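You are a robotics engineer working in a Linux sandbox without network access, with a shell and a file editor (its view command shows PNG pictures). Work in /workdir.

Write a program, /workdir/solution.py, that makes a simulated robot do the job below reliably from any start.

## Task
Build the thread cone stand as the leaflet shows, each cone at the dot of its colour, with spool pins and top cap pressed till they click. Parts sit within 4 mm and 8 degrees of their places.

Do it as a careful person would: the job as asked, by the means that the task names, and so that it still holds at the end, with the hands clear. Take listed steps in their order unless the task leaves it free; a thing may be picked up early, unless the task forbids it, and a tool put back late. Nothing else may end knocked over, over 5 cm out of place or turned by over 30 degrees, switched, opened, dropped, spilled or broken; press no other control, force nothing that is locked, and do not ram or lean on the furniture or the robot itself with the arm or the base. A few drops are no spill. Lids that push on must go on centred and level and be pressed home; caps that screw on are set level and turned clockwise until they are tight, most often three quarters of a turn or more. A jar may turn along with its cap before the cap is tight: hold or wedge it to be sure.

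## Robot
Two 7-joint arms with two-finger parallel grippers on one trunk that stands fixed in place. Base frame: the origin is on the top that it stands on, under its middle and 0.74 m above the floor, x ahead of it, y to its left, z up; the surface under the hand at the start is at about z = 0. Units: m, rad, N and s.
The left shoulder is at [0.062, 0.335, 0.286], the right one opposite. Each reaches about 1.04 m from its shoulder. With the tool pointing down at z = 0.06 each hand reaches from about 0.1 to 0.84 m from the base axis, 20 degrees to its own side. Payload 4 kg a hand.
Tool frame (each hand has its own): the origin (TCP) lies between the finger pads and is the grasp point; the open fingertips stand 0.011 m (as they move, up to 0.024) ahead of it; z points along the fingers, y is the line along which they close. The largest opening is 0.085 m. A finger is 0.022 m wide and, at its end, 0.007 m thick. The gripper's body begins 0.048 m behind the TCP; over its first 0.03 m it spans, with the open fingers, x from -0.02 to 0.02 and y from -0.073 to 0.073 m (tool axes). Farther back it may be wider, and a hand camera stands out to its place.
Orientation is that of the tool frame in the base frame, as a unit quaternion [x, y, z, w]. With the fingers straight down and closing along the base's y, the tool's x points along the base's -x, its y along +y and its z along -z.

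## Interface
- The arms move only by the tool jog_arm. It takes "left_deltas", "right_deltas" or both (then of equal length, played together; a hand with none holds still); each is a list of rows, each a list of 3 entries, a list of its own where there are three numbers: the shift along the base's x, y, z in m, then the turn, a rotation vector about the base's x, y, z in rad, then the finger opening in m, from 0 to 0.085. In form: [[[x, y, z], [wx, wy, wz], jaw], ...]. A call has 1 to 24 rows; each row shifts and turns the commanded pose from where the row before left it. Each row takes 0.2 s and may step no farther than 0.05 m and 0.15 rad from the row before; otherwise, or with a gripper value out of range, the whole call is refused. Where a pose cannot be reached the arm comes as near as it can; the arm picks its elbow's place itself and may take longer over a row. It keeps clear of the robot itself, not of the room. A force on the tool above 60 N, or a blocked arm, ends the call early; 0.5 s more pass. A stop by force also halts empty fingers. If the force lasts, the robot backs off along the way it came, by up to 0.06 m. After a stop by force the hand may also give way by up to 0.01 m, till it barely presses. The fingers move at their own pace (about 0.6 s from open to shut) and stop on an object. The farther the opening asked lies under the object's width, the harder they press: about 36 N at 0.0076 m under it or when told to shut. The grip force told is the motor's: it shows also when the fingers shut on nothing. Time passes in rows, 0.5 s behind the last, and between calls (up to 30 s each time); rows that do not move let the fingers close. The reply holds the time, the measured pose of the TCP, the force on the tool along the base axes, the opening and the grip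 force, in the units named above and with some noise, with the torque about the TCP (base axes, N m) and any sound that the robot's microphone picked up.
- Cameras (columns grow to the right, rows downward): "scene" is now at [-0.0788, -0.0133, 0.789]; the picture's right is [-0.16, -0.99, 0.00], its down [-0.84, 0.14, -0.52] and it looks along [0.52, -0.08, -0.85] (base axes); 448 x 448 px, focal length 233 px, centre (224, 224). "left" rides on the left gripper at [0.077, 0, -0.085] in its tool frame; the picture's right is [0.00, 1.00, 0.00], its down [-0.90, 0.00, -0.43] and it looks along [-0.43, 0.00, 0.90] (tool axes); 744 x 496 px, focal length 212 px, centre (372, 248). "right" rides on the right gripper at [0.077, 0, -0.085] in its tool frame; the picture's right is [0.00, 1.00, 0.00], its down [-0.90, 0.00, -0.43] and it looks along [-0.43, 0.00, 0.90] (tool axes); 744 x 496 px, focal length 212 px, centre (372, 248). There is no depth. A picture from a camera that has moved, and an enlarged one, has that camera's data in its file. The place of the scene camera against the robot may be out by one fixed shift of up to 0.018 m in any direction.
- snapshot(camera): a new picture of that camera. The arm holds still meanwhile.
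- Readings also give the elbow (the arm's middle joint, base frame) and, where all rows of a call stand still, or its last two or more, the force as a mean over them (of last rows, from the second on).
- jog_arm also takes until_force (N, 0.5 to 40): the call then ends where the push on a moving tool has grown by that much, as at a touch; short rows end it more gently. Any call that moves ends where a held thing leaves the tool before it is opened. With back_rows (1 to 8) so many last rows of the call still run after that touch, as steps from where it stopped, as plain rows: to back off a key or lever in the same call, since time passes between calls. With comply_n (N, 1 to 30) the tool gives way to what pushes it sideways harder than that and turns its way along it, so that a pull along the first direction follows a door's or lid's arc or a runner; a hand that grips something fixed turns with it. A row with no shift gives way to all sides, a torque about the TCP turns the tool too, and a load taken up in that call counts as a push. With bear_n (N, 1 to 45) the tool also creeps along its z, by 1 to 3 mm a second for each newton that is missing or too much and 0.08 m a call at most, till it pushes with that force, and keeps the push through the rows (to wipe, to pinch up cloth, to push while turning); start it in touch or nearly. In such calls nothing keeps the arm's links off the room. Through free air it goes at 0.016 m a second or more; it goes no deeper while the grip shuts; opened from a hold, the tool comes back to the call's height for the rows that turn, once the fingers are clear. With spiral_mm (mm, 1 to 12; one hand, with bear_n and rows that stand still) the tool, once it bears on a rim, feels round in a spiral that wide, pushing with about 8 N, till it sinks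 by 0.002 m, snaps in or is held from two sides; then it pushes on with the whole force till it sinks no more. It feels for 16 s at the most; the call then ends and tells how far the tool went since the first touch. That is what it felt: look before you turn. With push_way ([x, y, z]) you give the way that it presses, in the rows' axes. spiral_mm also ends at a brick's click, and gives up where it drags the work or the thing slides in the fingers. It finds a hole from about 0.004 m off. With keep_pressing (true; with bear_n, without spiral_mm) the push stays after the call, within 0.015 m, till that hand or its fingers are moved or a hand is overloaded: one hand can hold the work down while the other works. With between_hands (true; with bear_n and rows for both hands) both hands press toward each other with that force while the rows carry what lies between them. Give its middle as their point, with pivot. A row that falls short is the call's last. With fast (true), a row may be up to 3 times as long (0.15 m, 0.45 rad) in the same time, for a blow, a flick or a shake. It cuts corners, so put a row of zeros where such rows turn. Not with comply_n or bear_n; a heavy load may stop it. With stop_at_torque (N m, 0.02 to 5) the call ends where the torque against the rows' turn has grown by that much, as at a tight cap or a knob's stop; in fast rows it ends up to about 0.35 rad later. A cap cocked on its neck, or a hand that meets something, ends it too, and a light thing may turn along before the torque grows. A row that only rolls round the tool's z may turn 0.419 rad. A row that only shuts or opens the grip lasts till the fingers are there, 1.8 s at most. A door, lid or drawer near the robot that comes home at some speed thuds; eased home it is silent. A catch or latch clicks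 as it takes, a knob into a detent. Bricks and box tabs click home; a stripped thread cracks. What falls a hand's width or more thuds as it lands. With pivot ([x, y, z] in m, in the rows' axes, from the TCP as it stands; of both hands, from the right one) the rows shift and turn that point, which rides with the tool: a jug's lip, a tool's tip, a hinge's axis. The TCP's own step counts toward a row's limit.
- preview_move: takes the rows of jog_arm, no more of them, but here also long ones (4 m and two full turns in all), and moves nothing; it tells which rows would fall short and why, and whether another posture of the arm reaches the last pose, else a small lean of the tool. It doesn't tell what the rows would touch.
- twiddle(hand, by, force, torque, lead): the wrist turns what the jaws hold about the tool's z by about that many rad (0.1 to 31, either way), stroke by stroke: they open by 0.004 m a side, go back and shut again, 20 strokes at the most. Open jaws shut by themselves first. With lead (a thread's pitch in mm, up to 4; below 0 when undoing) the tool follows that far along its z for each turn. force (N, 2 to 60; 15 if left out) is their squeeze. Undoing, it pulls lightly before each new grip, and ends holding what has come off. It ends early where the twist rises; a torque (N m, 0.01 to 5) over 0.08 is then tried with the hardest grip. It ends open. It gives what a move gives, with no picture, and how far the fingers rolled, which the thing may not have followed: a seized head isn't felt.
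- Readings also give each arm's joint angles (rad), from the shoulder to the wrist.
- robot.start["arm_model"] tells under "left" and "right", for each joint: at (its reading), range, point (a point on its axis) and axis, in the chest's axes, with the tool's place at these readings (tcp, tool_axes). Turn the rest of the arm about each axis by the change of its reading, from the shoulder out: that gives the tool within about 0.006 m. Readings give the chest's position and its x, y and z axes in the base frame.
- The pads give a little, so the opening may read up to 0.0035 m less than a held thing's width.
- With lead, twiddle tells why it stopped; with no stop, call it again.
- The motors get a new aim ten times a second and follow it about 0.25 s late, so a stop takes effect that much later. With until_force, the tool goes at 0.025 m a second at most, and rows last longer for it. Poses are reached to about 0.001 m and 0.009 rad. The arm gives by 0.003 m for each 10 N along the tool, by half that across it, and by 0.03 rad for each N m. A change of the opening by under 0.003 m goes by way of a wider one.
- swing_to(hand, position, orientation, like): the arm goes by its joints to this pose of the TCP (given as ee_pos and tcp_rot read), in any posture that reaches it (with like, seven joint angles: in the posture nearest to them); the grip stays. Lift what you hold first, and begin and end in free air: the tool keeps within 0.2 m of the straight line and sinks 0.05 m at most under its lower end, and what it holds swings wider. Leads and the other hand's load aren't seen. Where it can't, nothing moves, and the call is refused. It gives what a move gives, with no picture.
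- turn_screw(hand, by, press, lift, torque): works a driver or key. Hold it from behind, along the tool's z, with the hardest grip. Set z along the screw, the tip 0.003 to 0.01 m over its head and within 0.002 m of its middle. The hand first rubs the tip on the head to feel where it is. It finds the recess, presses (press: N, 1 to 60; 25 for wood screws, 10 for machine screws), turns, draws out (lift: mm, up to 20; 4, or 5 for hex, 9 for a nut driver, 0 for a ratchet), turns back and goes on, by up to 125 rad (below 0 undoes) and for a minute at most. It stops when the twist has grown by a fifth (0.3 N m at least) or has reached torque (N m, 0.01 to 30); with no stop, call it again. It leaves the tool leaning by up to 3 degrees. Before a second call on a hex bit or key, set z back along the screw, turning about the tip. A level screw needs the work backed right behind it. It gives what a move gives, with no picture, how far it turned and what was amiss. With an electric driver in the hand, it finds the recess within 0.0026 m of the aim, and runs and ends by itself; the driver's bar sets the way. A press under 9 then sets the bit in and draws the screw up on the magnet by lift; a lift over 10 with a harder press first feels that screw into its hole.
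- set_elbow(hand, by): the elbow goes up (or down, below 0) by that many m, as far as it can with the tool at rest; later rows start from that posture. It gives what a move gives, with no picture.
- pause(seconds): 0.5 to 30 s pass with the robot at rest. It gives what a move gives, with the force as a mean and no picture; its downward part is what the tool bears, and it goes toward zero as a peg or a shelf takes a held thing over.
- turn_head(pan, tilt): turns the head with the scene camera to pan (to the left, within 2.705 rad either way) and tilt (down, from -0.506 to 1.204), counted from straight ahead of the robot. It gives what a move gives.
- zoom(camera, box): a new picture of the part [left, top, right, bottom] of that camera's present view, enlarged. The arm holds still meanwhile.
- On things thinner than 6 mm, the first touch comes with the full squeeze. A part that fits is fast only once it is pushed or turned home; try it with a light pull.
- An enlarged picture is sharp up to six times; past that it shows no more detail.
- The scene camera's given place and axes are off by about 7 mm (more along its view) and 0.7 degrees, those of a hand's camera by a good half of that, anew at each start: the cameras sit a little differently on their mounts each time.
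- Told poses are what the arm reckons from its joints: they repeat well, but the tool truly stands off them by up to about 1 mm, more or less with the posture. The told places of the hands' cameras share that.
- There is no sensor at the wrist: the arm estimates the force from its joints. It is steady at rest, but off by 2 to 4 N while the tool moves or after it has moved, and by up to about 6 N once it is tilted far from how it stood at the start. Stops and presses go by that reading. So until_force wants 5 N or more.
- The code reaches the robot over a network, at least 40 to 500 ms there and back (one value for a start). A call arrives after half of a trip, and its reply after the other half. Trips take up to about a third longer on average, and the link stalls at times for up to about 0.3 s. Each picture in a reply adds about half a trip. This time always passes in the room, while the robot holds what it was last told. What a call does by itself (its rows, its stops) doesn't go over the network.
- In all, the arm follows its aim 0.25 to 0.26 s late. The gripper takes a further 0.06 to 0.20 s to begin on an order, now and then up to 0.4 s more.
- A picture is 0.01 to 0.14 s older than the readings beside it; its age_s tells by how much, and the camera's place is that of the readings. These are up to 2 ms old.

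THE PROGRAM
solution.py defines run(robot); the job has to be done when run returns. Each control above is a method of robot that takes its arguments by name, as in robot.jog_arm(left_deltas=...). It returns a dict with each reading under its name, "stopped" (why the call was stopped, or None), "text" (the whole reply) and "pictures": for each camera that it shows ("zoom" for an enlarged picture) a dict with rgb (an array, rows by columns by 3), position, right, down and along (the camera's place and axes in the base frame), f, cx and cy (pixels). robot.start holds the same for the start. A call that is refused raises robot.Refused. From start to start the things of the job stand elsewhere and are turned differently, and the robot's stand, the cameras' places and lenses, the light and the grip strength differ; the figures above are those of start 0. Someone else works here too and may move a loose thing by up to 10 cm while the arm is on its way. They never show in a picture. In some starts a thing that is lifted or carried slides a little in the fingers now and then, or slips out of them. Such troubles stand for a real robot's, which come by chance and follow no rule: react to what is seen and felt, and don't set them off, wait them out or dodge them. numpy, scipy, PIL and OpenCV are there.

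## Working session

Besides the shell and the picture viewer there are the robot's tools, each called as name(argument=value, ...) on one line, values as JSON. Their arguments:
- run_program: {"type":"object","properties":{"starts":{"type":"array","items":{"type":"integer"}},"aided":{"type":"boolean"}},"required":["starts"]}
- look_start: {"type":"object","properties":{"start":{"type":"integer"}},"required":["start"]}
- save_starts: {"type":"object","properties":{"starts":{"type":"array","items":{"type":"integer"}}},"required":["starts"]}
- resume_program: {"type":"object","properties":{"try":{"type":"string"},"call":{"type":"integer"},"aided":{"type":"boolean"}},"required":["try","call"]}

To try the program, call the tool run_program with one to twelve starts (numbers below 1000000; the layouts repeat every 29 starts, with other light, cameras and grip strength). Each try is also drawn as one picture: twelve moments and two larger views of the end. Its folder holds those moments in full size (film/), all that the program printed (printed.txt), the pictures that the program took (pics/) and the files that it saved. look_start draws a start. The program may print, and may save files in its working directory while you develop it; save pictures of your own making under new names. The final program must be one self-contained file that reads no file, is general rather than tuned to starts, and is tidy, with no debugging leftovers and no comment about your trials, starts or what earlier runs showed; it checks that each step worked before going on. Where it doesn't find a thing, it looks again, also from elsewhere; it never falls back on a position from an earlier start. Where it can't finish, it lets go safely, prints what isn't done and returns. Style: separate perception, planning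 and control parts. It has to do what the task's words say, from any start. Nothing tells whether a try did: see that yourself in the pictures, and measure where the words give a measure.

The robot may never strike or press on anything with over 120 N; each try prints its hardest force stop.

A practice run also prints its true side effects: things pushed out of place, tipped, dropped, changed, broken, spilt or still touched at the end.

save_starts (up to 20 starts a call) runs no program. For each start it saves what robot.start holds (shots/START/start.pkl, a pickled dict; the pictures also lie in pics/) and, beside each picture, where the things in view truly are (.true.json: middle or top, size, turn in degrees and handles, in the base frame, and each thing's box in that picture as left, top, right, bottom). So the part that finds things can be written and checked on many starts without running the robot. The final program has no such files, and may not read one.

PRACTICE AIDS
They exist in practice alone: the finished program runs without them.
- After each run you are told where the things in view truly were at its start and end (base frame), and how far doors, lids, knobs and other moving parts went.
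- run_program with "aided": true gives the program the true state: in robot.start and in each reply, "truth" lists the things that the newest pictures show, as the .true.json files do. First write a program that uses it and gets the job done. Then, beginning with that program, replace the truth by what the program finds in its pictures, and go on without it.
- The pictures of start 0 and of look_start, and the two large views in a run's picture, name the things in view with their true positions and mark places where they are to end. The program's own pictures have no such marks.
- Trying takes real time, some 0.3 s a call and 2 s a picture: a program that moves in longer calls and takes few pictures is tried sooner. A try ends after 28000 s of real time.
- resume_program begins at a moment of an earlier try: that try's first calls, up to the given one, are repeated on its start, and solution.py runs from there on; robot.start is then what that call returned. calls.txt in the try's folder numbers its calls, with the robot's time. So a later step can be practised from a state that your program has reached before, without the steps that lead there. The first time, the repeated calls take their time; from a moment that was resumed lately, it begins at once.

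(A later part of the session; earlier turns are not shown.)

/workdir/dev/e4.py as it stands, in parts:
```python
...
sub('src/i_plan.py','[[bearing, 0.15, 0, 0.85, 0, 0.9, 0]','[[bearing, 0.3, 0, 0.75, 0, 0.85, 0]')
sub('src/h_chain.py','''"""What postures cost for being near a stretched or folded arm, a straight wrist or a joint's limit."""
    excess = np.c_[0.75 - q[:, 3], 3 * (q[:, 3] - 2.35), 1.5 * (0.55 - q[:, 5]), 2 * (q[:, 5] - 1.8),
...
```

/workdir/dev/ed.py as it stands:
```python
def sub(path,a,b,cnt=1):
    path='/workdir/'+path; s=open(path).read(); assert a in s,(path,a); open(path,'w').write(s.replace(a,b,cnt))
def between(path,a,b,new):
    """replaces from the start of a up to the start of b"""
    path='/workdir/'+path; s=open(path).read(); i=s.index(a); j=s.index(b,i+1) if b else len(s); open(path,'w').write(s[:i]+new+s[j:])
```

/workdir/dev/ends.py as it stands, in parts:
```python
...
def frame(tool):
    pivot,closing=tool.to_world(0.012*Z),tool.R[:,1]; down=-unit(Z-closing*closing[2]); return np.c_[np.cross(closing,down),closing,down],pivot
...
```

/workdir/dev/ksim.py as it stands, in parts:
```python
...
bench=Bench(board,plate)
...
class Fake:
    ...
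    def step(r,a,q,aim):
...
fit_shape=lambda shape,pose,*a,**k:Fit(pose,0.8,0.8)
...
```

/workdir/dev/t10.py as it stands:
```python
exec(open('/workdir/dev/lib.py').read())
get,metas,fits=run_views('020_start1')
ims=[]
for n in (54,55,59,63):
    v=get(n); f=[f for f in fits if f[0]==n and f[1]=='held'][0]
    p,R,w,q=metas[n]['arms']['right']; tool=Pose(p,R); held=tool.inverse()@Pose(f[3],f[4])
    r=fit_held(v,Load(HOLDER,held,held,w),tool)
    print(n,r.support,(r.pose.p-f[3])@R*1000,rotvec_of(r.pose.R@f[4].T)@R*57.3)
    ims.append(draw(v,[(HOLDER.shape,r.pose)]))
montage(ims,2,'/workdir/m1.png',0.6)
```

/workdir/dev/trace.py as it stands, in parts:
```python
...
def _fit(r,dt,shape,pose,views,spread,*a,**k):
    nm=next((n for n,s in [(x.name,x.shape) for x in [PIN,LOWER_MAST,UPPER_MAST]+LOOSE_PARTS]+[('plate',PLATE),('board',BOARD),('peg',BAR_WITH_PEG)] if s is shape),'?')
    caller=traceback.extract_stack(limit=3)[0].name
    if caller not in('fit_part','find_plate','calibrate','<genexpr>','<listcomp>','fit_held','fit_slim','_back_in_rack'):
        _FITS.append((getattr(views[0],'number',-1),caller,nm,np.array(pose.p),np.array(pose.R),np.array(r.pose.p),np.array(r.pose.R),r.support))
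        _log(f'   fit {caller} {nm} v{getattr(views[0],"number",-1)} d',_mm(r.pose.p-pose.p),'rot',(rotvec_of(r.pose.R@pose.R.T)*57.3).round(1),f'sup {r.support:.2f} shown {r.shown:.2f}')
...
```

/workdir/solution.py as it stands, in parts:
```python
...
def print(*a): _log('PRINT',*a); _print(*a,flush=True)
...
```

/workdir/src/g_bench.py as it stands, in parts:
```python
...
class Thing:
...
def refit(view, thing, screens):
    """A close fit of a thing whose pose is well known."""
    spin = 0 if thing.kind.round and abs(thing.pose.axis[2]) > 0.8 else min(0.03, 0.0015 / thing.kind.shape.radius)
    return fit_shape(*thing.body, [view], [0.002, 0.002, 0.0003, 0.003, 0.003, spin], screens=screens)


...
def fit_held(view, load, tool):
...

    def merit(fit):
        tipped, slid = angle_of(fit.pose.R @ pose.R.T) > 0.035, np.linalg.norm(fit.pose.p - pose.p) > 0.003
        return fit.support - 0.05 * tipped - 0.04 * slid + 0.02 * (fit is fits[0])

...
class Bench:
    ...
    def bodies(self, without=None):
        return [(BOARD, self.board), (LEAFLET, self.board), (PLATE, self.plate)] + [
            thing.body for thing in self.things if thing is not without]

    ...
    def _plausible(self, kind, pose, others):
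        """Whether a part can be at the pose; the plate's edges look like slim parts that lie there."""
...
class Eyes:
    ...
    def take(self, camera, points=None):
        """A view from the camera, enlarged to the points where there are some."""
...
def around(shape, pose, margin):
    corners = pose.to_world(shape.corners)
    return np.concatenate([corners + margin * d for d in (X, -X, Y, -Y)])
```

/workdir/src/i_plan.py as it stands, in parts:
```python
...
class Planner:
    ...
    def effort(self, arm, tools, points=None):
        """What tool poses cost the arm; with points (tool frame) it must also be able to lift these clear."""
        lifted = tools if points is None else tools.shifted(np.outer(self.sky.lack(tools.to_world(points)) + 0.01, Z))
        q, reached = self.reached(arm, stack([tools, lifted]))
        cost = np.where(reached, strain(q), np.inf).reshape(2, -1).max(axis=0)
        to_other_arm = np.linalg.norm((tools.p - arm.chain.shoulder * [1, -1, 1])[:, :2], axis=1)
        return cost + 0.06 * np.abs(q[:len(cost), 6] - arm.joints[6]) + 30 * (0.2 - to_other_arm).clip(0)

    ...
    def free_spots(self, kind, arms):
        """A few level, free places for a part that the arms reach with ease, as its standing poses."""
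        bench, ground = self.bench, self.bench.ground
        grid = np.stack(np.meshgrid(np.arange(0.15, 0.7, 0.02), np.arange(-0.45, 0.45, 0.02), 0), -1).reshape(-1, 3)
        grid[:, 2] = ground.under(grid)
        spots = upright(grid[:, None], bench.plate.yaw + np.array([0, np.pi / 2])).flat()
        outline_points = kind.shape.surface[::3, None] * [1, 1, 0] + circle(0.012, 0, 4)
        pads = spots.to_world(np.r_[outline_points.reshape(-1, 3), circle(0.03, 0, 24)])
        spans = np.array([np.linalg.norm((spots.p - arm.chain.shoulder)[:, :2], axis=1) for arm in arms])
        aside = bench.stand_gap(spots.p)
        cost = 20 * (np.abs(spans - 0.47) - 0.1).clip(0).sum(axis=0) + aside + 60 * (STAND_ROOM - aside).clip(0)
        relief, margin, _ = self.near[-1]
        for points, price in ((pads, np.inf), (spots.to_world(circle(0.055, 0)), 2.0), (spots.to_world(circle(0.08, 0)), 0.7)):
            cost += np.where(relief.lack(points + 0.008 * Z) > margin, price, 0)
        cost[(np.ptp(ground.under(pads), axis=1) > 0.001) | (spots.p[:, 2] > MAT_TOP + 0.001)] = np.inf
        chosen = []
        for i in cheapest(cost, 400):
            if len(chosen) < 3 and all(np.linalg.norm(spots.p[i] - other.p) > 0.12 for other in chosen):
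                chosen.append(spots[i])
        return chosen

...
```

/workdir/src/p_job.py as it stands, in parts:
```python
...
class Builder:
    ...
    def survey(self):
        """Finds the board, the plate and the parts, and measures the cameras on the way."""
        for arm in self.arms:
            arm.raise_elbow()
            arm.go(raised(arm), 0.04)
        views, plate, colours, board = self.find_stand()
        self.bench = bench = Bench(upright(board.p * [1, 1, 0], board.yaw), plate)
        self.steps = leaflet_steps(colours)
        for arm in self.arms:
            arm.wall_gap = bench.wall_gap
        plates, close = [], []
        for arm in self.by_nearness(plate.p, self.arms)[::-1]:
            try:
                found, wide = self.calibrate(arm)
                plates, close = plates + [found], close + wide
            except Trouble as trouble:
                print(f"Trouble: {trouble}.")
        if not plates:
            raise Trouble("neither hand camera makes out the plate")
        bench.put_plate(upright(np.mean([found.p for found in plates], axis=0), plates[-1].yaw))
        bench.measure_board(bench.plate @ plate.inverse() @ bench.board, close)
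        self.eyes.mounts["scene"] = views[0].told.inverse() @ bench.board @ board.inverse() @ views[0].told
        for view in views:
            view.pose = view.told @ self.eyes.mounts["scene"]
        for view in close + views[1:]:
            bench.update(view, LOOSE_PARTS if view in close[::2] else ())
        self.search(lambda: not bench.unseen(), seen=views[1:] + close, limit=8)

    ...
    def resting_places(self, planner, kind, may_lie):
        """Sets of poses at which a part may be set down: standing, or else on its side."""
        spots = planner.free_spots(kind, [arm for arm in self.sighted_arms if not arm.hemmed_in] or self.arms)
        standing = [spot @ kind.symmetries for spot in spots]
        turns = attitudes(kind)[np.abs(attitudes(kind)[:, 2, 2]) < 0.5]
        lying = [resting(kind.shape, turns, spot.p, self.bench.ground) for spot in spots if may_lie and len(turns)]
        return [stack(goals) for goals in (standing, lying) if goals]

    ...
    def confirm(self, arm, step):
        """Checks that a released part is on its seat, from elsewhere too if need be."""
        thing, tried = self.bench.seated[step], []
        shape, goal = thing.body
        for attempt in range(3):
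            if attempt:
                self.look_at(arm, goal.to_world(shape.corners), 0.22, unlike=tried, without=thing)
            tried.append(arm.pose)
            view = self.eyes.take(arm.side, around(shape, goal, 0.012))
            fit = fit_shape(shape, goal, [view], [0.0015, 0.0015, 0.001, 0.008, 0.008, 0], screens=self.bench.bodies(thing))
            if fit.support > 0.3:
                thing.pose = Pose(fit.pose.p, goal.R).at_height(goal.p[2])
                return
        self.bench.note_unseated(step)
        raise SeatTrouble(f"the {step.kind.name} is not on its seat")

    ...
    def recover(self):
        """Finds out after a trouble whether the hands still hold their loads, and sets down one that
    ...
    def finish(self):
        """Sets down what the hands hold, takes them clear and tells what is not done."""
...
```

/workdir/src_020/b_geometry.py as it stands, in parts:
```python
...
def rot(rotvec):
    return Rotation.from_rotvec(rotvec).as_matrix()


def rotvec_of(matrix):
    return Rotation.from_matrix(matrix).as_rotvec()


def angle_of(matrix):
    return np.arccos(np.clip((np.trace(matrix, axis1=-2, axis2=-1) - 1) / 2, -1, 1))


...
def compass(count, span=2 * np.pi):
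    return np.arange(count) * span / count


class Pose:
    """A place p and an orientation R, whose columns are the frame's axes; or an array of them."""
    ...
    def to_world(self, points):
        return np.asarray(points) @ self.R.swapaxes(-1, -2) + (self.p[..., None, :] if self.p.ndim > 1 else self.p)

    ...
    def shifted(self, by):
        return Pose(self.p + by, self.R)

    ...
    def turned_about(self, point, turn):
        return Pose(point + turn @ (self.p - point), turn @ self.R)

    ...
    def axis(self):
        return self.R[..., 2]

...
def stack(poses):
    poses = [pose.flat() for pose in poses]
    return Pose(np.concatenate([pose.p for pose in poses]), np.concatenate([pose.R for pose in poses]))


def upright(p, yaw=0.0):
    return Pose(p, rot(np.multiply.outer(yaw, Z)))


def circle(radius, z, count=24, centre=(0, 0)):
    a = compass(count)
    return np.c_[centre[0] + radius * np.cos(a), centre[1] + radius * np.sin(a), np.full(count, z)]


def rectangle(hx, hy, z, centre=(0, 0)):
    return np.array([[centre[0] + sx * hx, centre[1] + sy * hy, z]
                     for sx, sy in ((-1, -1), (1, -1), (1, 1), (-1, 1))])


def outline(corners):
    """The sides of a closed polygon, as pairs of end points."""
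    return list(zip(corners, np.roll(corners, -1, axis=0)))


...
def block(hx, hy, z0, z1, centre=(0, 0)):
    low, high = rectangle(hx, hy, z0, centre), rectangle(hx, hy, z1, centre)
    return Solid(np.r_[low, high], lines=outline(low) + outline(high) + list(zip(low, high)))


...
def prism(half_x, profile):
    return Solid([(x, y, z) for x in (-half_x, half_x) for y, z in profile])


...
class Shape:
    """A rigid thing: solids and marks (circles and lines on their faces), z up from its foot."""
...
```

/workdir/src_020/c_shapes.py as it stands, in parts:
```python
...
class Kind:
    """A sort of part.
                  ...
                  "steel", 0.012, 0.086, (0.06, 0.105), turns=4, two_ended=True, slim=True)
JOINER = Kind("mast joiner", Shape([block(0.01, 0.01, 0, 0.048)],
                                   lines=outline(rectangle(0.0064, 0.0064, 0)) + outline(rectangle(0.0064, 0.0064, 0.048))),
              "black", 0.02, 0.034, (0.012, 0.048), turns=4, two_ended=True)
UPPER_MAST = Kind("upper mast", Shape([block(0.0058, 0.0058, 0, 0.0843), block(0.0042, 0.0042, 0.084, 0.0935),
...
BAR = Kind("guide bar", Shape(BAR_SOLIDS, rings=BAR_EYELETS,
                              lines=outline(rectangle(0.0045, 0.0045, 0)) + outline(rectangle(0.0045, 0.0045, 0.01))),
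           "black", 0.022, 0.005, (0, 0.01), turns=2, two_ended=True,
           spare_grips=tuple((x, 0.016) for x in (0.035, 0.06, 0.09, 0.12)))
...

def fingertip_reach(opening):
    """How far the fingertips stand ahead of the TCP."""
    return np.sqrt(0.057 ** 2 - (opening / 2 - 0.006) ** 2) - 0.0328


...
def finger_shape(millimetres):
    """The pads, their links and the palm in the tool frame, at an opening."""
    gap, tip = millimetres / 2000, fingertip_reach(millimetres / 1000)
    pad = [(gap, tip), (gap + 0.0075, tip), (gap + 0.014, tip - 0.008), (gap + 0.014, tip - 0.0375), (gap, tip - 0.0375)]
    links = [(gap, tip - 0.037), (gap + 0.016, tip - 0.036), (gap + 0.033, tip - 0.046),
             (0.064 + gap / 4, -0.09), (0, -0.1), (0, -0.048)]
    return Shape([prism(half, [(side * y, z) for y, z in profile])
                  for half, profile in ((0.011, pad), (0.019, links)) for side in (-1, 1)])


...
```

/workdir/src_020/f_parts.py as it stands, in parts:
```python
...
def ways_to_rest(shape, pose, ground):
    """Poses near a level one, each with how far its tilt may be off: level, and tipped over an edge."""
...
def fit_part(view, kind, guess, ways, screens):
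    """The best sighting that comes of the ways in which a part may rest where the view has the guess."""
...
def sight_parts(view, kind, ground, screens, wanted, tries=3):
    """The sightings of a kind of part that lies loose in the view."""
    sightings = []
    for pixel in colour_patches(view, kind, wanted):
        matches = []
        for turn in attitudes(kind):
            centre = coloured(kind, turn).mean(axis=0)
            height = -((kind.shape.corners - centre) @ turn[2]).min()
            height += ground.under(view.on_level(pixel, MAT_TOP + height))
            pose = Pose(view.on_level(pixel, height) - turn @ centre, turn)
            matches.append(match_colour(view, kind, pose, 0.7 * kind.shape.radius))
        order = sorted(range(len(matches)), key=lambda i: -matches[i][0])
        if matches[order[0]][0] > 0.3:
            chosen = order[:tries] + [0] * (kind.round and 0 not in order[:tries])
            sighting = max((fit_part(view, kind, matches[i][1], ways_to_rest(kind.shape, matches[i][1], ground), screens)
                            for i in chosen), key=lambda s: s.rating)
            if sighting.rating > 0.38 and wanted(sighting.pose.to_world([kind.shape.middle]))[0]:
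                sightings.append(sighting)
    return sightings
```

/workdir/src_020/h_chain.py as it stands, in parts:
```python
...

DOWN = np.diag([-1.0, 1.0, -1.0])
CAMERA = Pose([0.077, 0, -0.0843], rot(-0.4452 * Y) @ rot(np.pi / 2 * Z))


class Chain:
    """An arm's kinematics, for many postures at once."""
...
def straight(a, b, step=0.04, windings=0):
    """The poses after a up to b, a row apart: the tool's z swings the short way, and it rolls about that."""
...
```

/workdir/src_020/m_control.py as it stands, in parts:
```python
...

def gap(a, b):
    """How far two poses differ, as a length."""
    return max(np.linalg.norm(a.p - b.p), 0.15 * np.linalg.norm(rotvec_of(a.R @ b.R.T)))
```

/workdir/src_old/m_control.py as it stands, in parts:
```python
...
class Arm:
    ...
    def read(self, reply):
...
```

```bash
cd /workdir; cat src/d_fit.py dev/build.sh; ./dev/build.sh; awk 'length>120{print FILENAME":"FNR": "length}' src/*.py; python3 -m pyflakes solution.py 2>&1 | head; python3 - <<'E'
import ast,re
s=open('/workdir/solution.py').read(); t=ast.parse(s)
names=set()
for n in ast.walk(t):
    if isinstance(n,(ast.FunctionDef,ast.ClassDef)): names.add(n.name)
for n in t.body:
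    if isinstance(n,ast.Assign):
        for x in ast.walk(n.targets[0]):
            if isinstance(x,ast.Name): names.add(x.id)
    if isinstance(n,(ast.Import,ast.ImportFrom)):
        for a in n.names: names.add((a.asname or a.name))
for k in sorted(names):
    if len(re.findall(r'\b'+re.escape(k)+r'\b',s))<2: print('unused',k)
E
```

```text
# ======================================================================================
# Perception
# ======================================================================================

class View:
    """One picture with its camera; screens are (shape, pose) pairs that stand in its way."""

    def __init__(self, picture, mount=Pose(), screens=()):
        axes = np.array([picture["right"], picture["down"], picture["along"]], float).T
        self.told = Pose(picture["position"], Rotation.from_matrix(axes).as_matrix())
        self.pose = self.told @ mount
        self.f = float(picture["f"])
        self.centre = np.array([picture["cx"], picture["cy"]]) - 0.5
        self.rgb = np.asarray(picture["rgb"], np.uint8)
        self.size = np.array(self.rgb.shape[1::-1])
        self.screens = list(screens)
        self.tone = np.log(cv2.GaussianBlur(self.rgb.astype(np.float32), (0, 0), 0.8) + 25)
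        self.masks = {}

    def project(self, points):
        q = self.pose.to_local(points)
        return self.centre + self.f * q[..., :2] / np.maximum(q[..., 2:], 1e-3)

    def on_level(self, pixels, z):
        """Where the pixels' rays meet the level plane at height z."""
        flat = (np.asarray(pixels, float) - self.centre) / self.f
        rays = np.concatenate([flat, np.ones_like(flat[..., :1])], axis=-1) @ self.pose.R.T
        return self.pose.p + rays * (z - self.pose.p[2]) / np.minimum(rays[..., 2:], -1e-3)

    def scale(self, point):
        """Pixels per metre at a point."""
        return self.f / np.maximum(self.pose.to_local(point)[..., 2], 0.02)

    def frames(self, points, margin=0):
        """Which points are inside the picture."""
        pixels = self.project(points)
        return ((pixels > margin) & (pixels < self.size - margin)).all(axis=1)

    def shows(self, points, screens=(), margin=3):
        """Which points are inside the picture and behind no screen."""
        return self.frames(points, margin) & in_sight(points, self.pose.p, [*self.screens, *screens])

    def blind(self):
        """The pixels in which a screen hides the table."""
        grid = np.stack(np.meshgrid(*(np.arange(4, n, 8) for n in self.size)), axis=-1)
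        hidden = ~in_sight(self.on_level(grid.reshape(-1, 2), 0.03), self.pose.p, self.screens)
        hidden = cv2.dilate(hidden.reshape(grid.shape[:2]).astype(np.uint8), np.ones((2, 2), np.uint8))
        return cv2.resize(hidden, tuple(self.size.tolist()), interpolation=cv2.INTER_NEAREST) > 0


def in_sight(points, eye, screens):
    """Which points no screen hides from the eye."""
    free = np.ones(len(points), bool)
    for shape, pose in screens:
        rays, middle = unit(points - eye), pose.to_world(shape.middle) - eye
        near = free & (np.linalg.norm(np.cross(rays, middle), axis=1) < shape.radius)
        if near.any():
            free[near] = ~shape.hides(pose.to_local(points[near]), pose.to_local(eye), 0.0)
    return free


class EdgeSearch:
    """The colour steps that one view has across the edges of a shape at an expected pose."""

    def __init__(self, view, shape, pose, pivot, reach, screens):
        scale = view.scale(pose.to_world(shape.middle))
        local, along = shape.edges(pose.to_local(view.pose.p), max(6 / scale, shape.radius / 40))
        points, along = pose.to_world(local), along @ pose.R.T
        pixels = view.project(points)
        tangent = (view.project(points + 1e-4 * along) - pixels) / (1e-4 * scale)
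        length = np.linalg.norm(tangent, axis=1)
        keep = view.shows(points, screens, 5) & (length > 0.12)
        self.total, self.scale = len(points), scale
        self.points, self.pixels = points[keep], pixels[keep]
        tangent = tangent[keep] / length[keep, None]
        self.normal = tangent[:, ::-1] * [1, -1]
        shifts = np.array([((view.project(self.points + 1e-5 * axis) - self.pixels) * self.normal).sum(axis=1)
                           for axis in np.eye(3)]).T / 1e-5
        self.jacobian = np.c_[shifts, np.cross(self.points - pivot, shifts)]
        self.half = int(np.clip(reach * scale, 4, 110)) + 3
        self.steps = self._steps(view, tangent) if keep.any() else np.zeros((0, 2 * self.half + 1))

    def _steps(self, view, tangent):
        offsets = np.arange(-self.half - 3, self.half + 4)
        line = self.pixels[:, None] + offsets[None, :, None] * self.normal[:, None]
        profile = np.mean([cv2.remap(view.tone, (line + side * tangent[:, None]).astype(np.float32), None,
                                     cv2.INTER_LINEAR, borderMode=cv2.BORDER_REPLICATE)
                           for side in (-2, 0, 2)], axis=0)
        step = (profile[:, 4:-2] - profile[:, 2:-4] + 0.5 * (profile[:, 5:-1] - profile[:, 1:-5])) / 1.5
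        grey = step.mean(axis=2, keepdims=True)
        return np.sqrt(grey[..., 0] ** 2 + 2 * ((step - grey) ** 2).sum(axis=2))

    def peaks(self):
        """For each edge point and whole offset: the strength (0 to 1) and true offset of a step."""
        before, here, after = self.steps[:, :-2], self.steps[:, 1:-1], self.steps[:, 2:]
        strength = np.where((here > before) & (here >= after), here ** 2 / (here ** 2 + 0.07 ** 2), 0)
        fraction = (after - before) / np.maximum(2 * (2 * here - before - after), 1e-9)
        return strength, np.arange(1 - self.half, self.half) + fraction.clip(-0.5, 0.5)


# A fitted pose; shown is the share of its edges in view, support the share of those that the
# pictures bear out.
Fit = namedtuple("Fit", "pose support shown")


def search_offset(searches, basis, rng):
    """The change of pose, in units of its prior, that brings most edges onto colour steps."""
    best = np.zeros((1, basis.shape[1]))
    peaks = [s.peaks()[0].astype(np.float32) for s in searches]
    gains = [s.jacobian @ basis for s in searches]
    for spread, count, kept in ((1.0, 1500, 30), (0.3, 900, 15), (0.1, 600, 8), (0.04, 400, 1)):
        trials = best[rng.integers(len(best), size=count)] + spread * rng.normal(size=(count, best.shape[1]))
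        trials = np.r_[best, trials]
        score = -0.004 * sum(map(len, peaks)) * (trials ** 2).sum(axis=1)
        for search, strength, gain in zip(searches, peaks, gains):
            width = max(1.2, 0.2 * spread * np.median(np.linalg.norm(gain, axis=1)))
            near = strength.copy()
            for k in range(1, min(int(2.5 * width) + 1, strength.shape[1])):
                weight = np.exp(-0.5 * (k / width) ** 2)
                near[:, k:] = np.maximum(near[:, k:], weight * strength[:, :-k])
                near[:, :-k] = np.maximum(near[:, :-k], weight * strength[:, k:])
            near = np.pad(near, ((0, 0), (1, 1)))
            index = np.rint(trials @ gain.T + search.half).astype(int).clip(0, near.shape[1] - 1)
            score += near[np.arange(len(near)), index].sum(axis=1)
        best = trials[np.argsort(-score)[:kept]]
    return best[0]


def settle_offset(searches, basis, offset, noise):
    """Weighted least squares on the nearest colour steps; offset is the change made so far."""
    change = np.zeros_like(offset)
    peaks = [s.peaks() for s in searches]
    for width in (2.5, 1.5, 1.2):
        normal, rhs, held = np.eye(len(offset)), -offset.copy(), 0.0
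        for search, (strength, place) in zip(searches, peaks):
            gain = search.jacobian @ basis
            blur = max(width, 0.00012 * width * search.scale)
            match = strength * np.exp(-0.5 * ((place - (gain @ change)[:, None]) / blur) ** 2)
            rows, nearest = np.arange(len(match)), match.argmax(axis=1)
            weight = match[rows, nearest] / (0.4 ** 2 + (noise * search.scale) ** 2) * min(1, 25 / len(rows))
            normal += gain.T @ (gain * weight[:, None])
            rhs += gain.T @ (weight * place[rows, nearest])
            held += match[rows, nearest].sum()
        change = np.linalg.solve(normal, rhs)
    return change, held


def fit_shape(shape, pose, views, spread, axes=np.eye(3), pivot=None, screens=(), noise=0.0001):
    """Fits a shape's edges to the views, starting from pose.

    spread is how far it may be off: three shifts along the axes, three turns about them through
    the pivot. What has a spread of 0 is held fixed.
    """
    spread = np.asarray(spread, float)
    pivot = pose.to_world(shape.middle) if pivot is None else pivot
    basis = (np.kron(np.eye(2), axes) * spread)[:, spread > 0]
    offset = np.zeros(basis.shape[1])
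    reach = 2.5 * max(spread[:3].max(), spread[3:].max() * shape.radius)
    rng = np.random.default_rng(0)

    def moved():
        change = basis @ offset
        return pose.turned_about(pivot, rot(change[3:])).shifted(change[:3]), pivot + change[:3]

    for stage in range(5):
        searches = [EdgeSearch(v, shape, *moved(), reach if stage == 0 else 0.001, screens) for v in views]
        total = sum(s.total for s in searches)
        searches = [s for s in searches if len(s.points) >= 6]
        if not searches:
            return Fit(pose, 0.0, 0.0)
        if stage == 0:
            offset = search_offset(searches, basis, rng)
        else:
            change, held = settle_offset(searches, basis, offset, noise)
            offset = offset + change
    count = sum(len(s.points) for s in searches)
    return Fit(moved()[0], held / count, count / total)


#!/bin/bash
# usage: [WATCH=seconds] build.sh [extra files...]   (with extra files a watchdog is added)
cd /workdir; cat src/[a-y]_*.py "$@" > solution.py
if [ $# -gt 0 ]; then echo -e "\nWATCH=${WATCH:-3000}" >> solution.py; cat dev/watchdog.py >> solution.py; fi
python3 -c "import ast;ast.parse(open('solution.py').read())"
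src/c_shapes.py:79: 124
src/c_shapes.py:127: 121
src/e_colour.py:36: 127
src/f_parts.py:119: 138
src/f_parts.py:142: 121
src/g_bench.py:59: 129
src/g_bench.py:273: 125
src/i_plan.py:144: 122
src/i_plan.py:171: 125
src/i_plan.py:189: 127
src/i_plan.py:220: 127
src/i_plan.py:278: 125
src/m_control.py:74: 122
src/p_job.py:130: 122
src/p_job.py:173: 127
src/p_job.py:320: 123
src/p_job.py:393: 124
src/p_job.py:478: 125
src/p_job.py:502: 122
python3.13: No module named pyflakes
unused __getitem__
unused __iter__
unused __matmul__
```

```bash
cd /workdir; awk 'length>120{print FILENAME":"FNR": "$0}' src/*.py
```

```text
src/c_shapes.py:79:                                    lines=outline(rectangle(0.0064, 0.0064, 0)) + outline(rectangle(0.0064, 0.0064, 0.048))),
src/c_shapes.py:127:     pad = [(gap, tip), (gap + 0.0075, tip), (gap + 0.014, tip - 0.008), (gap + 0.014, tip - 0.0375), (gap, tip - 0.0375)]
src/e_colour.py:36:     broad = cv2.morphologyEx(mask.astype(np.uint8), cv2.MORPH_OPEN, cv2.getStructuringElement(cv2.MORPH_ELLIPSE, (size, size)))
src/f_parts.py:119:         spin = 0.12 * (not kind.round) if abs(pose.axis[2]) > 0.8 and kind is not BAR else min(0.12, 0.2 * kind.width / kind.shape.radius)
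src/f_parts.py:142:             sighting = max((fit_part(view, kind, matches[i][1], ways_to_rest(kind.shape, matches[i][1], ground), screens)
src/g_bench.py:59:     fits = [fit_shape(kind.shape, pose.shifted(slide * down), [view], [0.0007, 0.0005, 0.0012, 0.004, 0.012, 0.006], axes, pivot)
src/g_bench.py:273:         thing.inspected = whole and thing.rating > (0.45 if kind.slim else 0.5) and self._plausible(kind, thing.pose, others)
src/i_plan.py:144:                 efforts[alike] = [(arm, self.effort(arm, grasps, bulk) + arm.reluctance + thing.setbacks[arm, hold.pitch],
src/i_plan.py:171:         offsets = np.concatenate([circle(r, step.entry + up, 8) for r, up in ((0.016, 0.022), (0.034, 0.026), (0.06, 0.03))])
src/i_plan.py:189:         turns = (rot(np.outer((0, 0.4, 0.8, -0.4), outward))[:, None] @ rot(np.outer(compass(12), Z)) @ DOWN).reshape(-1, 3, 3)
src/i_plan.py:220:         for points, price in ((pads, np.inf), (spots.to_world(circle(0.055, 0)), 2.0), (spots.to_world(circle(0.08, 0)), 0.7)):
src/i_plan.py:278:         if len(kept) < count and all(way.arm is not old.arm or angle_of(way.grasp.R @ old.grasp.R.T) > 0.35 for old in kept):
src/m_control.py:74:         legs = [straight(stops[i], stops[i + 1], 0.045) for i in range(len(path.p)) if gap(stops[i], stops[i + 1]) > 1e-6]
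src/p_job.py:130:         local = np.stack(np.meshgrid(np.arange(-0.52, 0.55, 0.04), np.arange(-0.42, 0.35, 0.04), 0.02), -1).reshape(-1, 3)
src/p_job.py:173:                 for goals in [seat @ kind.symmetries] if direct else self.resting_places(planner, kind, thing.pose.tilt > 0.8):
src/p_job.py:320:             screens = [(load.kind.shape, arm.pose @ load.held)] + [t.body for t in self.bench.things if t.pose is not pose]
src/p_job.py:393:             fit = fit_shape(shape, goal, [view], [0.0015, 0.0015, 0.001, 0.008, 0.008, 0], screens=self.bench.bodies(thing))
src/p_job.py:478:             doubtful -= {step for step in doubtful if refit(view, outer[step], self.bench.bodies(outer[step])).support > 0.3}
src/p_job.py:502:         undone = [step.kind.name for step in self.steps if step not in self.bench.seated] if self.bench else ["all parts"]
```

```bash
cd /workdir; cat > /tmp/e3.py <<'E'
import sys; sys.path.insert(0,'/workdir/dev')
from ed import *
sub('src/c_shapes.py','''JOINER = Kind("mast joiner", Shape([block(0.01, 0.01, 0, 0.048)],
                                   lines=outline(rectangle(0.0064, 0.0064, 0)) + outline(rectangle(0.0064, 0.0064, 0.048))),
''','''JOINER_MOUTHS = outline(rectangle(0.0064, 0.0064, 0)) + outline(rectangle(0.0064, 0.0064, 0.048))
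JOINER = Kind("mast joiner", Shape([block(0.01, 0.01, 0, 0.048)], lines=JOINER_MOUTHS),
''')
between('src/c_shapes.py','''    gap, tip = millimetres / 2000''','''    return Shape([prism(half''','''    y, tip = millimetres / 2000, fingertip_reach(millimetres / 1000)
    pad = [(y, tip), (y + 0.0075, tip), (y + 0.014, tip - 0.008), (y + 0.014, tip - 0.0375), (y, tip - 0.0375)]
    links = [(y, tip - 0.037), (y + 0.016, tip - 0.036), (y + 0.033, tip - 0.046),
             (0.064 + y / 4, -0.09), (0, -0.1), (0, -0.048)]
''')
sub('src/c_shapes.py','''    return Shape([prism(half, [(side * y, z) for y, z in profile])''','''    return Shape([prism(half, np.multiply(profile, [side, 1]))''')
sub('src/c_shapes.py','''

def fingertip_reach(opening):''','''
# The tool's orientation with the fingers straight down, and a hand camera's pose in the tool frame.
DOWN = np.diag([-1.0, 1.0, -1.0])
CAMERA = Pose([0.077, 0, -0.0843], rot(-0.4452 * Y) @ rot(np.pi / 2 * Z))


def fingertip_reach(opening):''')
sub('src/h_chain.py','''DOWN = np.diag([-1.0, 1.0, -1.0])
CAMERA = Pose([0.077, 0, -0.0843], rot(-0.4452 * Y) @ rot(np.pi / 2 * Z))


''','')
G='''def gap(a, b):
    """How far two poses differ, as a length."""
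    return max(np.linalg.norm(a.p - b.p), 0.15 * np.linalg.norm(rotvec_of(a.R @ b.R.T)))


'''
sub('src/m_control.py',G,'')
sub('src/b_geometry.py','def upright(p, yaw=0.0):',G+'def upright(p, yaw=0.0):')
sub('src/b_geometry.py','def outline(corners):','''def level_grid(xs, ys):
    return np.stack(np.meshgrid(xs, ys, 0.0), -1).reshape(-1, 3)


def outline(corners):''')
sub('src/e_colour.py','''    broad = cv2.morphologyEx(mask.astype(np.uint8), cv2.MORPH_OPEN, cv2.getStructuringElement(cv2.MORPH_ELLIPSE, (size, size)))
''','''    disc = cv2.getStructuringElement(cv2.MORPH_ELLIPSE, (size, size))
    broad = cv2.morphologyEx(mask.astype(np.uint8), cv2.MORPH_OPEN, disc)
''')
sub('src/f_parts.py','''        spin = 0.12 * (not kind.round) if abs(pose.axis[2]) > 0.8 and kind is not BAR else min(0.12, 0.2 * kind.width / kind.shape.radius)
''','''        stands = abs(pose.axis[2]) > 0.8 and kind is not BAR
        spin = 0.12 * (not kind.round) if stands else min(0.12, 0.2 * kind.width / kind.shape.radius)
''')
sub('src/f_parts.py','''            chosen = order[:tries] + [0] * (kind.round and 0 not in order[:tries])
            sighting = max((fit_part(view, kind, matches[i][1], ways_to_rest(kind.shape, matches[i][1], ground), screens)
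                            for i in chosen), key=lambda s: s.rating)
''','''            guesses = [matches[i][1] for i in order[:tries] + [0] * (kind.round and 0 not in order[:tries])]
            sighting = max((fit_part(view, kind, guess, ways_to_rest(kind.shape, guess, ground), screens)
                            for guess in guesses), key=lambda s: s.rating)
''')
between('src/g_bench.py','''    fits = [fit_shape(kind.shape, pose.shifted(slide * down)''','''    def merit(fit):''','''
    def fits_from(starts, spread):
        return [fit_shape(kind.shape, start, [view], spread, axes, pivot) for start in starts]

    slid = pose.shifted(np.outer(np.arange(0, 0.026, 0.002), down))
    fits = fits_from(slid, [0.0007, 0.0005, 0.0012, 0.004, 0.012, 0.006])
    fits += fits_from([pose, pose.shifted(0.01 * down)], [0.002, 0.0005, 0.004, 0.004, 0.08, 0.02])
    if kind.slope and max(fit.support for fit in fits) < 0.45:
        flat_on_a_pad = [pose.turned_about(pivot, rot(side * kind.slope * axes[:, 0])) for side in (1, -1)]
        fits += fits_from(flat_on_a_pad, [0.002, 0.001, 0.003, 0.03, 0.04, 0])

''')
sub('src/g_bench.py','''        tipped, slid = angle_of(fit.pose.R @ pose.R.T) > 0.035, np.linalg.norm(fit.pose.p - pose.p) > 0.003
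        return fit.support - 0.05 * tipped - 0.04 * slid + 0.02 * (fit is fits[0])''','''        tipped, moved = angle_of(fit.pose.R @ pose.R.T) > 0.035, np.linalg.norm(fit.pose.p - pose.p) > 0.003
        return fit.support - 0.05 * tipped - 0.04 * moved + 0.02 * (fit is fits[0])''')
sub('src/g_bench.py','''        thing.inspected = whole and thing.rating > (0.45 if kind.slim else 0.5) and self._plausible(kind, thing.pose, others)
''','''        clear = thing.rating > (0.45 if kind.slim else 0.5)
        thing.inspected = whole and clear and self._plausible(kind, thing.pose, others)
''')
sub('src/i_plan.py','''                efforts[alike] = [(arm, self.effort(arm, grasps, bulk) + arm.reluctance + thing.setbacks[arm, hold.pitch],
                                   self.effort(arm, places, bulk)) for arm in arms]
''','''                biases = [arm.reluctance + thing.setbacks[arm, hold.pitch] for arm in arms]
                efforts[alike] = [(arm, self.effort(arm, grasps, bulk) + bias, self.effort(arm, places, bulk))
                                  for arm, bias in zip(arms, biases)]
''')
sub('src/i_plan.py','''        offsets = np.concatenate([circle(r, step.entry + up, 8) for r, up in ((0.016, 0.022), (0.034, 0.026), (0.06, 0.03))])
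''','''        offsets = np.r_[circle(0.016, 0.022, 8), circle(0.034, 0.026, 8), circle(0.06, 0.03, 8)] + step.entry * Z
''')
sub('src/i_plan.py','''        turns = (rot(np.outer((0, 0.4, 0.8, -0.4), outward))[:, None] @ rot(np.outer(compass(12), Z)) @ DOWN).reshape(-1, 3, 3)
''','''        leans = rot(np.outer((0, 0.4, 0.8, -0.4), outward))
        turns = (leans[:, None] @ rot(np.outer(compass(12), Z)) @ DOWN).reshape(-1, 3, 3)
''')
sub('src/i_plan.py','''        for points, price in ((pads, np.inf), (spots.to_world(circle(0.055, 0)), 2.0), (spots.to_world(circle(0.08, 0)), 0.7)):
''','''        inner, outer = spots.to_world(circle(0.055, 0)), spots.to_world(circle(0.08, 0))
        for points, price in ((pads, np.inf), (inner, 2.0), (outer, 0.7)):
''')
sub('src/i_plan.py','''np.stack(np.meshgrid(np.arange(0.15, 0.7, 0.02), np.arange(-0.45, 0.45, 0.02), 0), -1).reshape(-1, 3)''','''level_grid(np.arange(0.15, 0.7, 0.02), np.arange(-0.45, 0.45, 0.02))''')
sub('src/i_plan.py','''        if len(kept) < count and all(way.arm is not old.arm or angle_of(way.grasp.R @ old.grasp.R.T) > 0.35 for old in kept):
''','''        alike = any(way.arm is old.arm and angle_of(way.grasp.R @ old.grasp.R.T) <= 0.35 for old in kept)
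        if len(kept) < count and not alike:
''')
sub('src/m_control.py','''        legs = [straight(stops[i], stops[i + 1], 0.045) for i in range(len(path.p)) if gap(stops[i], stops[i + 1]) > 1e-6]
''','''        legs = [straight(a, b, 0.045) for a, b in zip(stops, path) if gap(a, b) > 1e-6]
''')
sub('src/p_job.py','''np.stack(np.meshgrid(np.arange(-0.52, 0.55, 0.04), np.arange(-0.42, 0.35, 0.04), 0.02), -1).reshape(-1, 3)''','''level_grid(np.arange(-0.52, 0.55, 0.04), np.arange(-0.42, 0.35, 0.04)) + 0.02 * Z''')
sub('src/p_job.py','''                for goals in [seat @ kind.symmetries] if direct else self.resting_places(planner, kind, thing.pose.tilt > 0.8):
''','''                lies = thing.pose.tilt > 0.8
                for goals in [seat @ kind.symmetries] if direct else self.resting_places(planner, kind, lies):
''')
sub('src/p_job.py','''            screens = [(load.kind.shape, arm.pose @ load.held)] + [t.body for t in self.bench.things if t.pose is not pose]
''','''            screens = [thing.body for thing in self.bench.things if thing.pose is not pose]
            screens.append((load.kind.shape, arm.pose @ load.held))
''')
sub('src/p_job.py','''            view = self.eyes.take(arm.side, around(shape, goal, 0.012))
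            fit = fit_shape(shape, goal, [view], [0.0015, 0.0015, 0.001, 0.008, 0.008, 0], screens=self.bench.bodies(thing))
''','''            view, screens = self.eyes.take(arm.side, around(shape, goal, 0.012)), self.bench.bodies(thing)
            fit = fit_shape(shape, goal, [view], [0.0015, 0.0015, 0.001, 0.008, 0.008, 0], screens=screens)
''')
sub('src/p_job.py','''            doubtful -= {step for step in doubtful if refit(view, outer[step], self.bench.bodies(outer[step])).support > 0.3}
''','''            doubtful = {step for step in doubtful
                        if refit(view, outer[step], self.bench.bodies(outer[step])).support <= 0.3}
''')
sub('src/p_job.py','''        undone = [step.kind.name for step in self.steps if step not in self.bench.seated] if self.bench else ["all parts"]
        undone += [step.kind.name + " (no click heard)" for step in self.unclicked]
''','''        undone = [step.kind.name for step in self.steps if step not in self.bench.seated]
        undone += [step.kind.name + " (no click heard)" for step in self.unclicked] + ["all parts"] * (not self.steps)
''')
sub('src/p_job.py','''            except Trouble as trouble:
                self.recover()''','''            except (Trouble, self.robot.Refused) as trouble:
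                self.recover()''')
sub('src/p_job.py','''    except Trouble as trouble:
        print(f"Stopped: {trouble}.")
    builder.finish()''','''    except (Trouble, robot.Refused) as trouble:
        print(f"Stopped: {trouble}.")
    finally:
        builder.finish()''')
E
python3 /tmp/e3.py; awk 'length>120{print FILENAME":"FNR": "$0}' src/*.py; tail -c 300 src/p_job.py | cat -A | tail -3; python3 dev/t10.py; cd dev; ./kall.sh 3 12
```

```text
        print(f"Stopped: {trouble}.")$
    finally:$
        builder.finish()$
54 0.7012647257089409 [-0.7137  0.4753 -0.3831] [-4.5643 -0.0649  3.1584]
55 0.7172845354886456 [-0.1247  0.757  -0.7309] [-4.6624 -0.093   3.2246]
59 0.71670522673569 [-0.3559  0.9045 -0.5177] [-4.661  -0.05    3.2357]
63 0.6943354941499864 [-0.4539  1.0877 -0.7617] [-4.5537  0.0066  3.1512]
3 t 646 calls 308 elb 4 wall 0.161 arms 0.179 cpu 61 pinL0 pinL0 pinL0 pinL0 holL35 holR12 holR12 holR0 conL12 conL0 conL0 conL12 masL0 joiR0 masR0 barR0 capR35 []
12 t 684 calls 328 elb 2 wall 0.164 arms 0.233 cpu 68 pinR0 pinR0 pinR12 pinR24 holR0 holR12 holR0 holL45 stage holR12 barR0t stage conR35 conR45 conR0 conR12 masR0 joiR0 masR12 barR0 capR12 []
```

```bash
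cd /workdir; sed -i "s/'fit_held','fit_slim'/'fit_held','fits_from','fit_slim'/" dev/trace.py; cp -r src src_021; WATCH=4500 ./dev/build.sh dev/trace.py; cat dev/watchdog.py
```

```text
import threading as _threading, os as _os, time as _time
def _watch():
    t0=_time.time()
    while _time.time()-t0<WATCH and _time.process_time()<900: _time.sleep(2)
    print('WATCHDOG',flush=True); _os._exit(1)
_threading.Thread(target=_watch,daemon=True).start()
```

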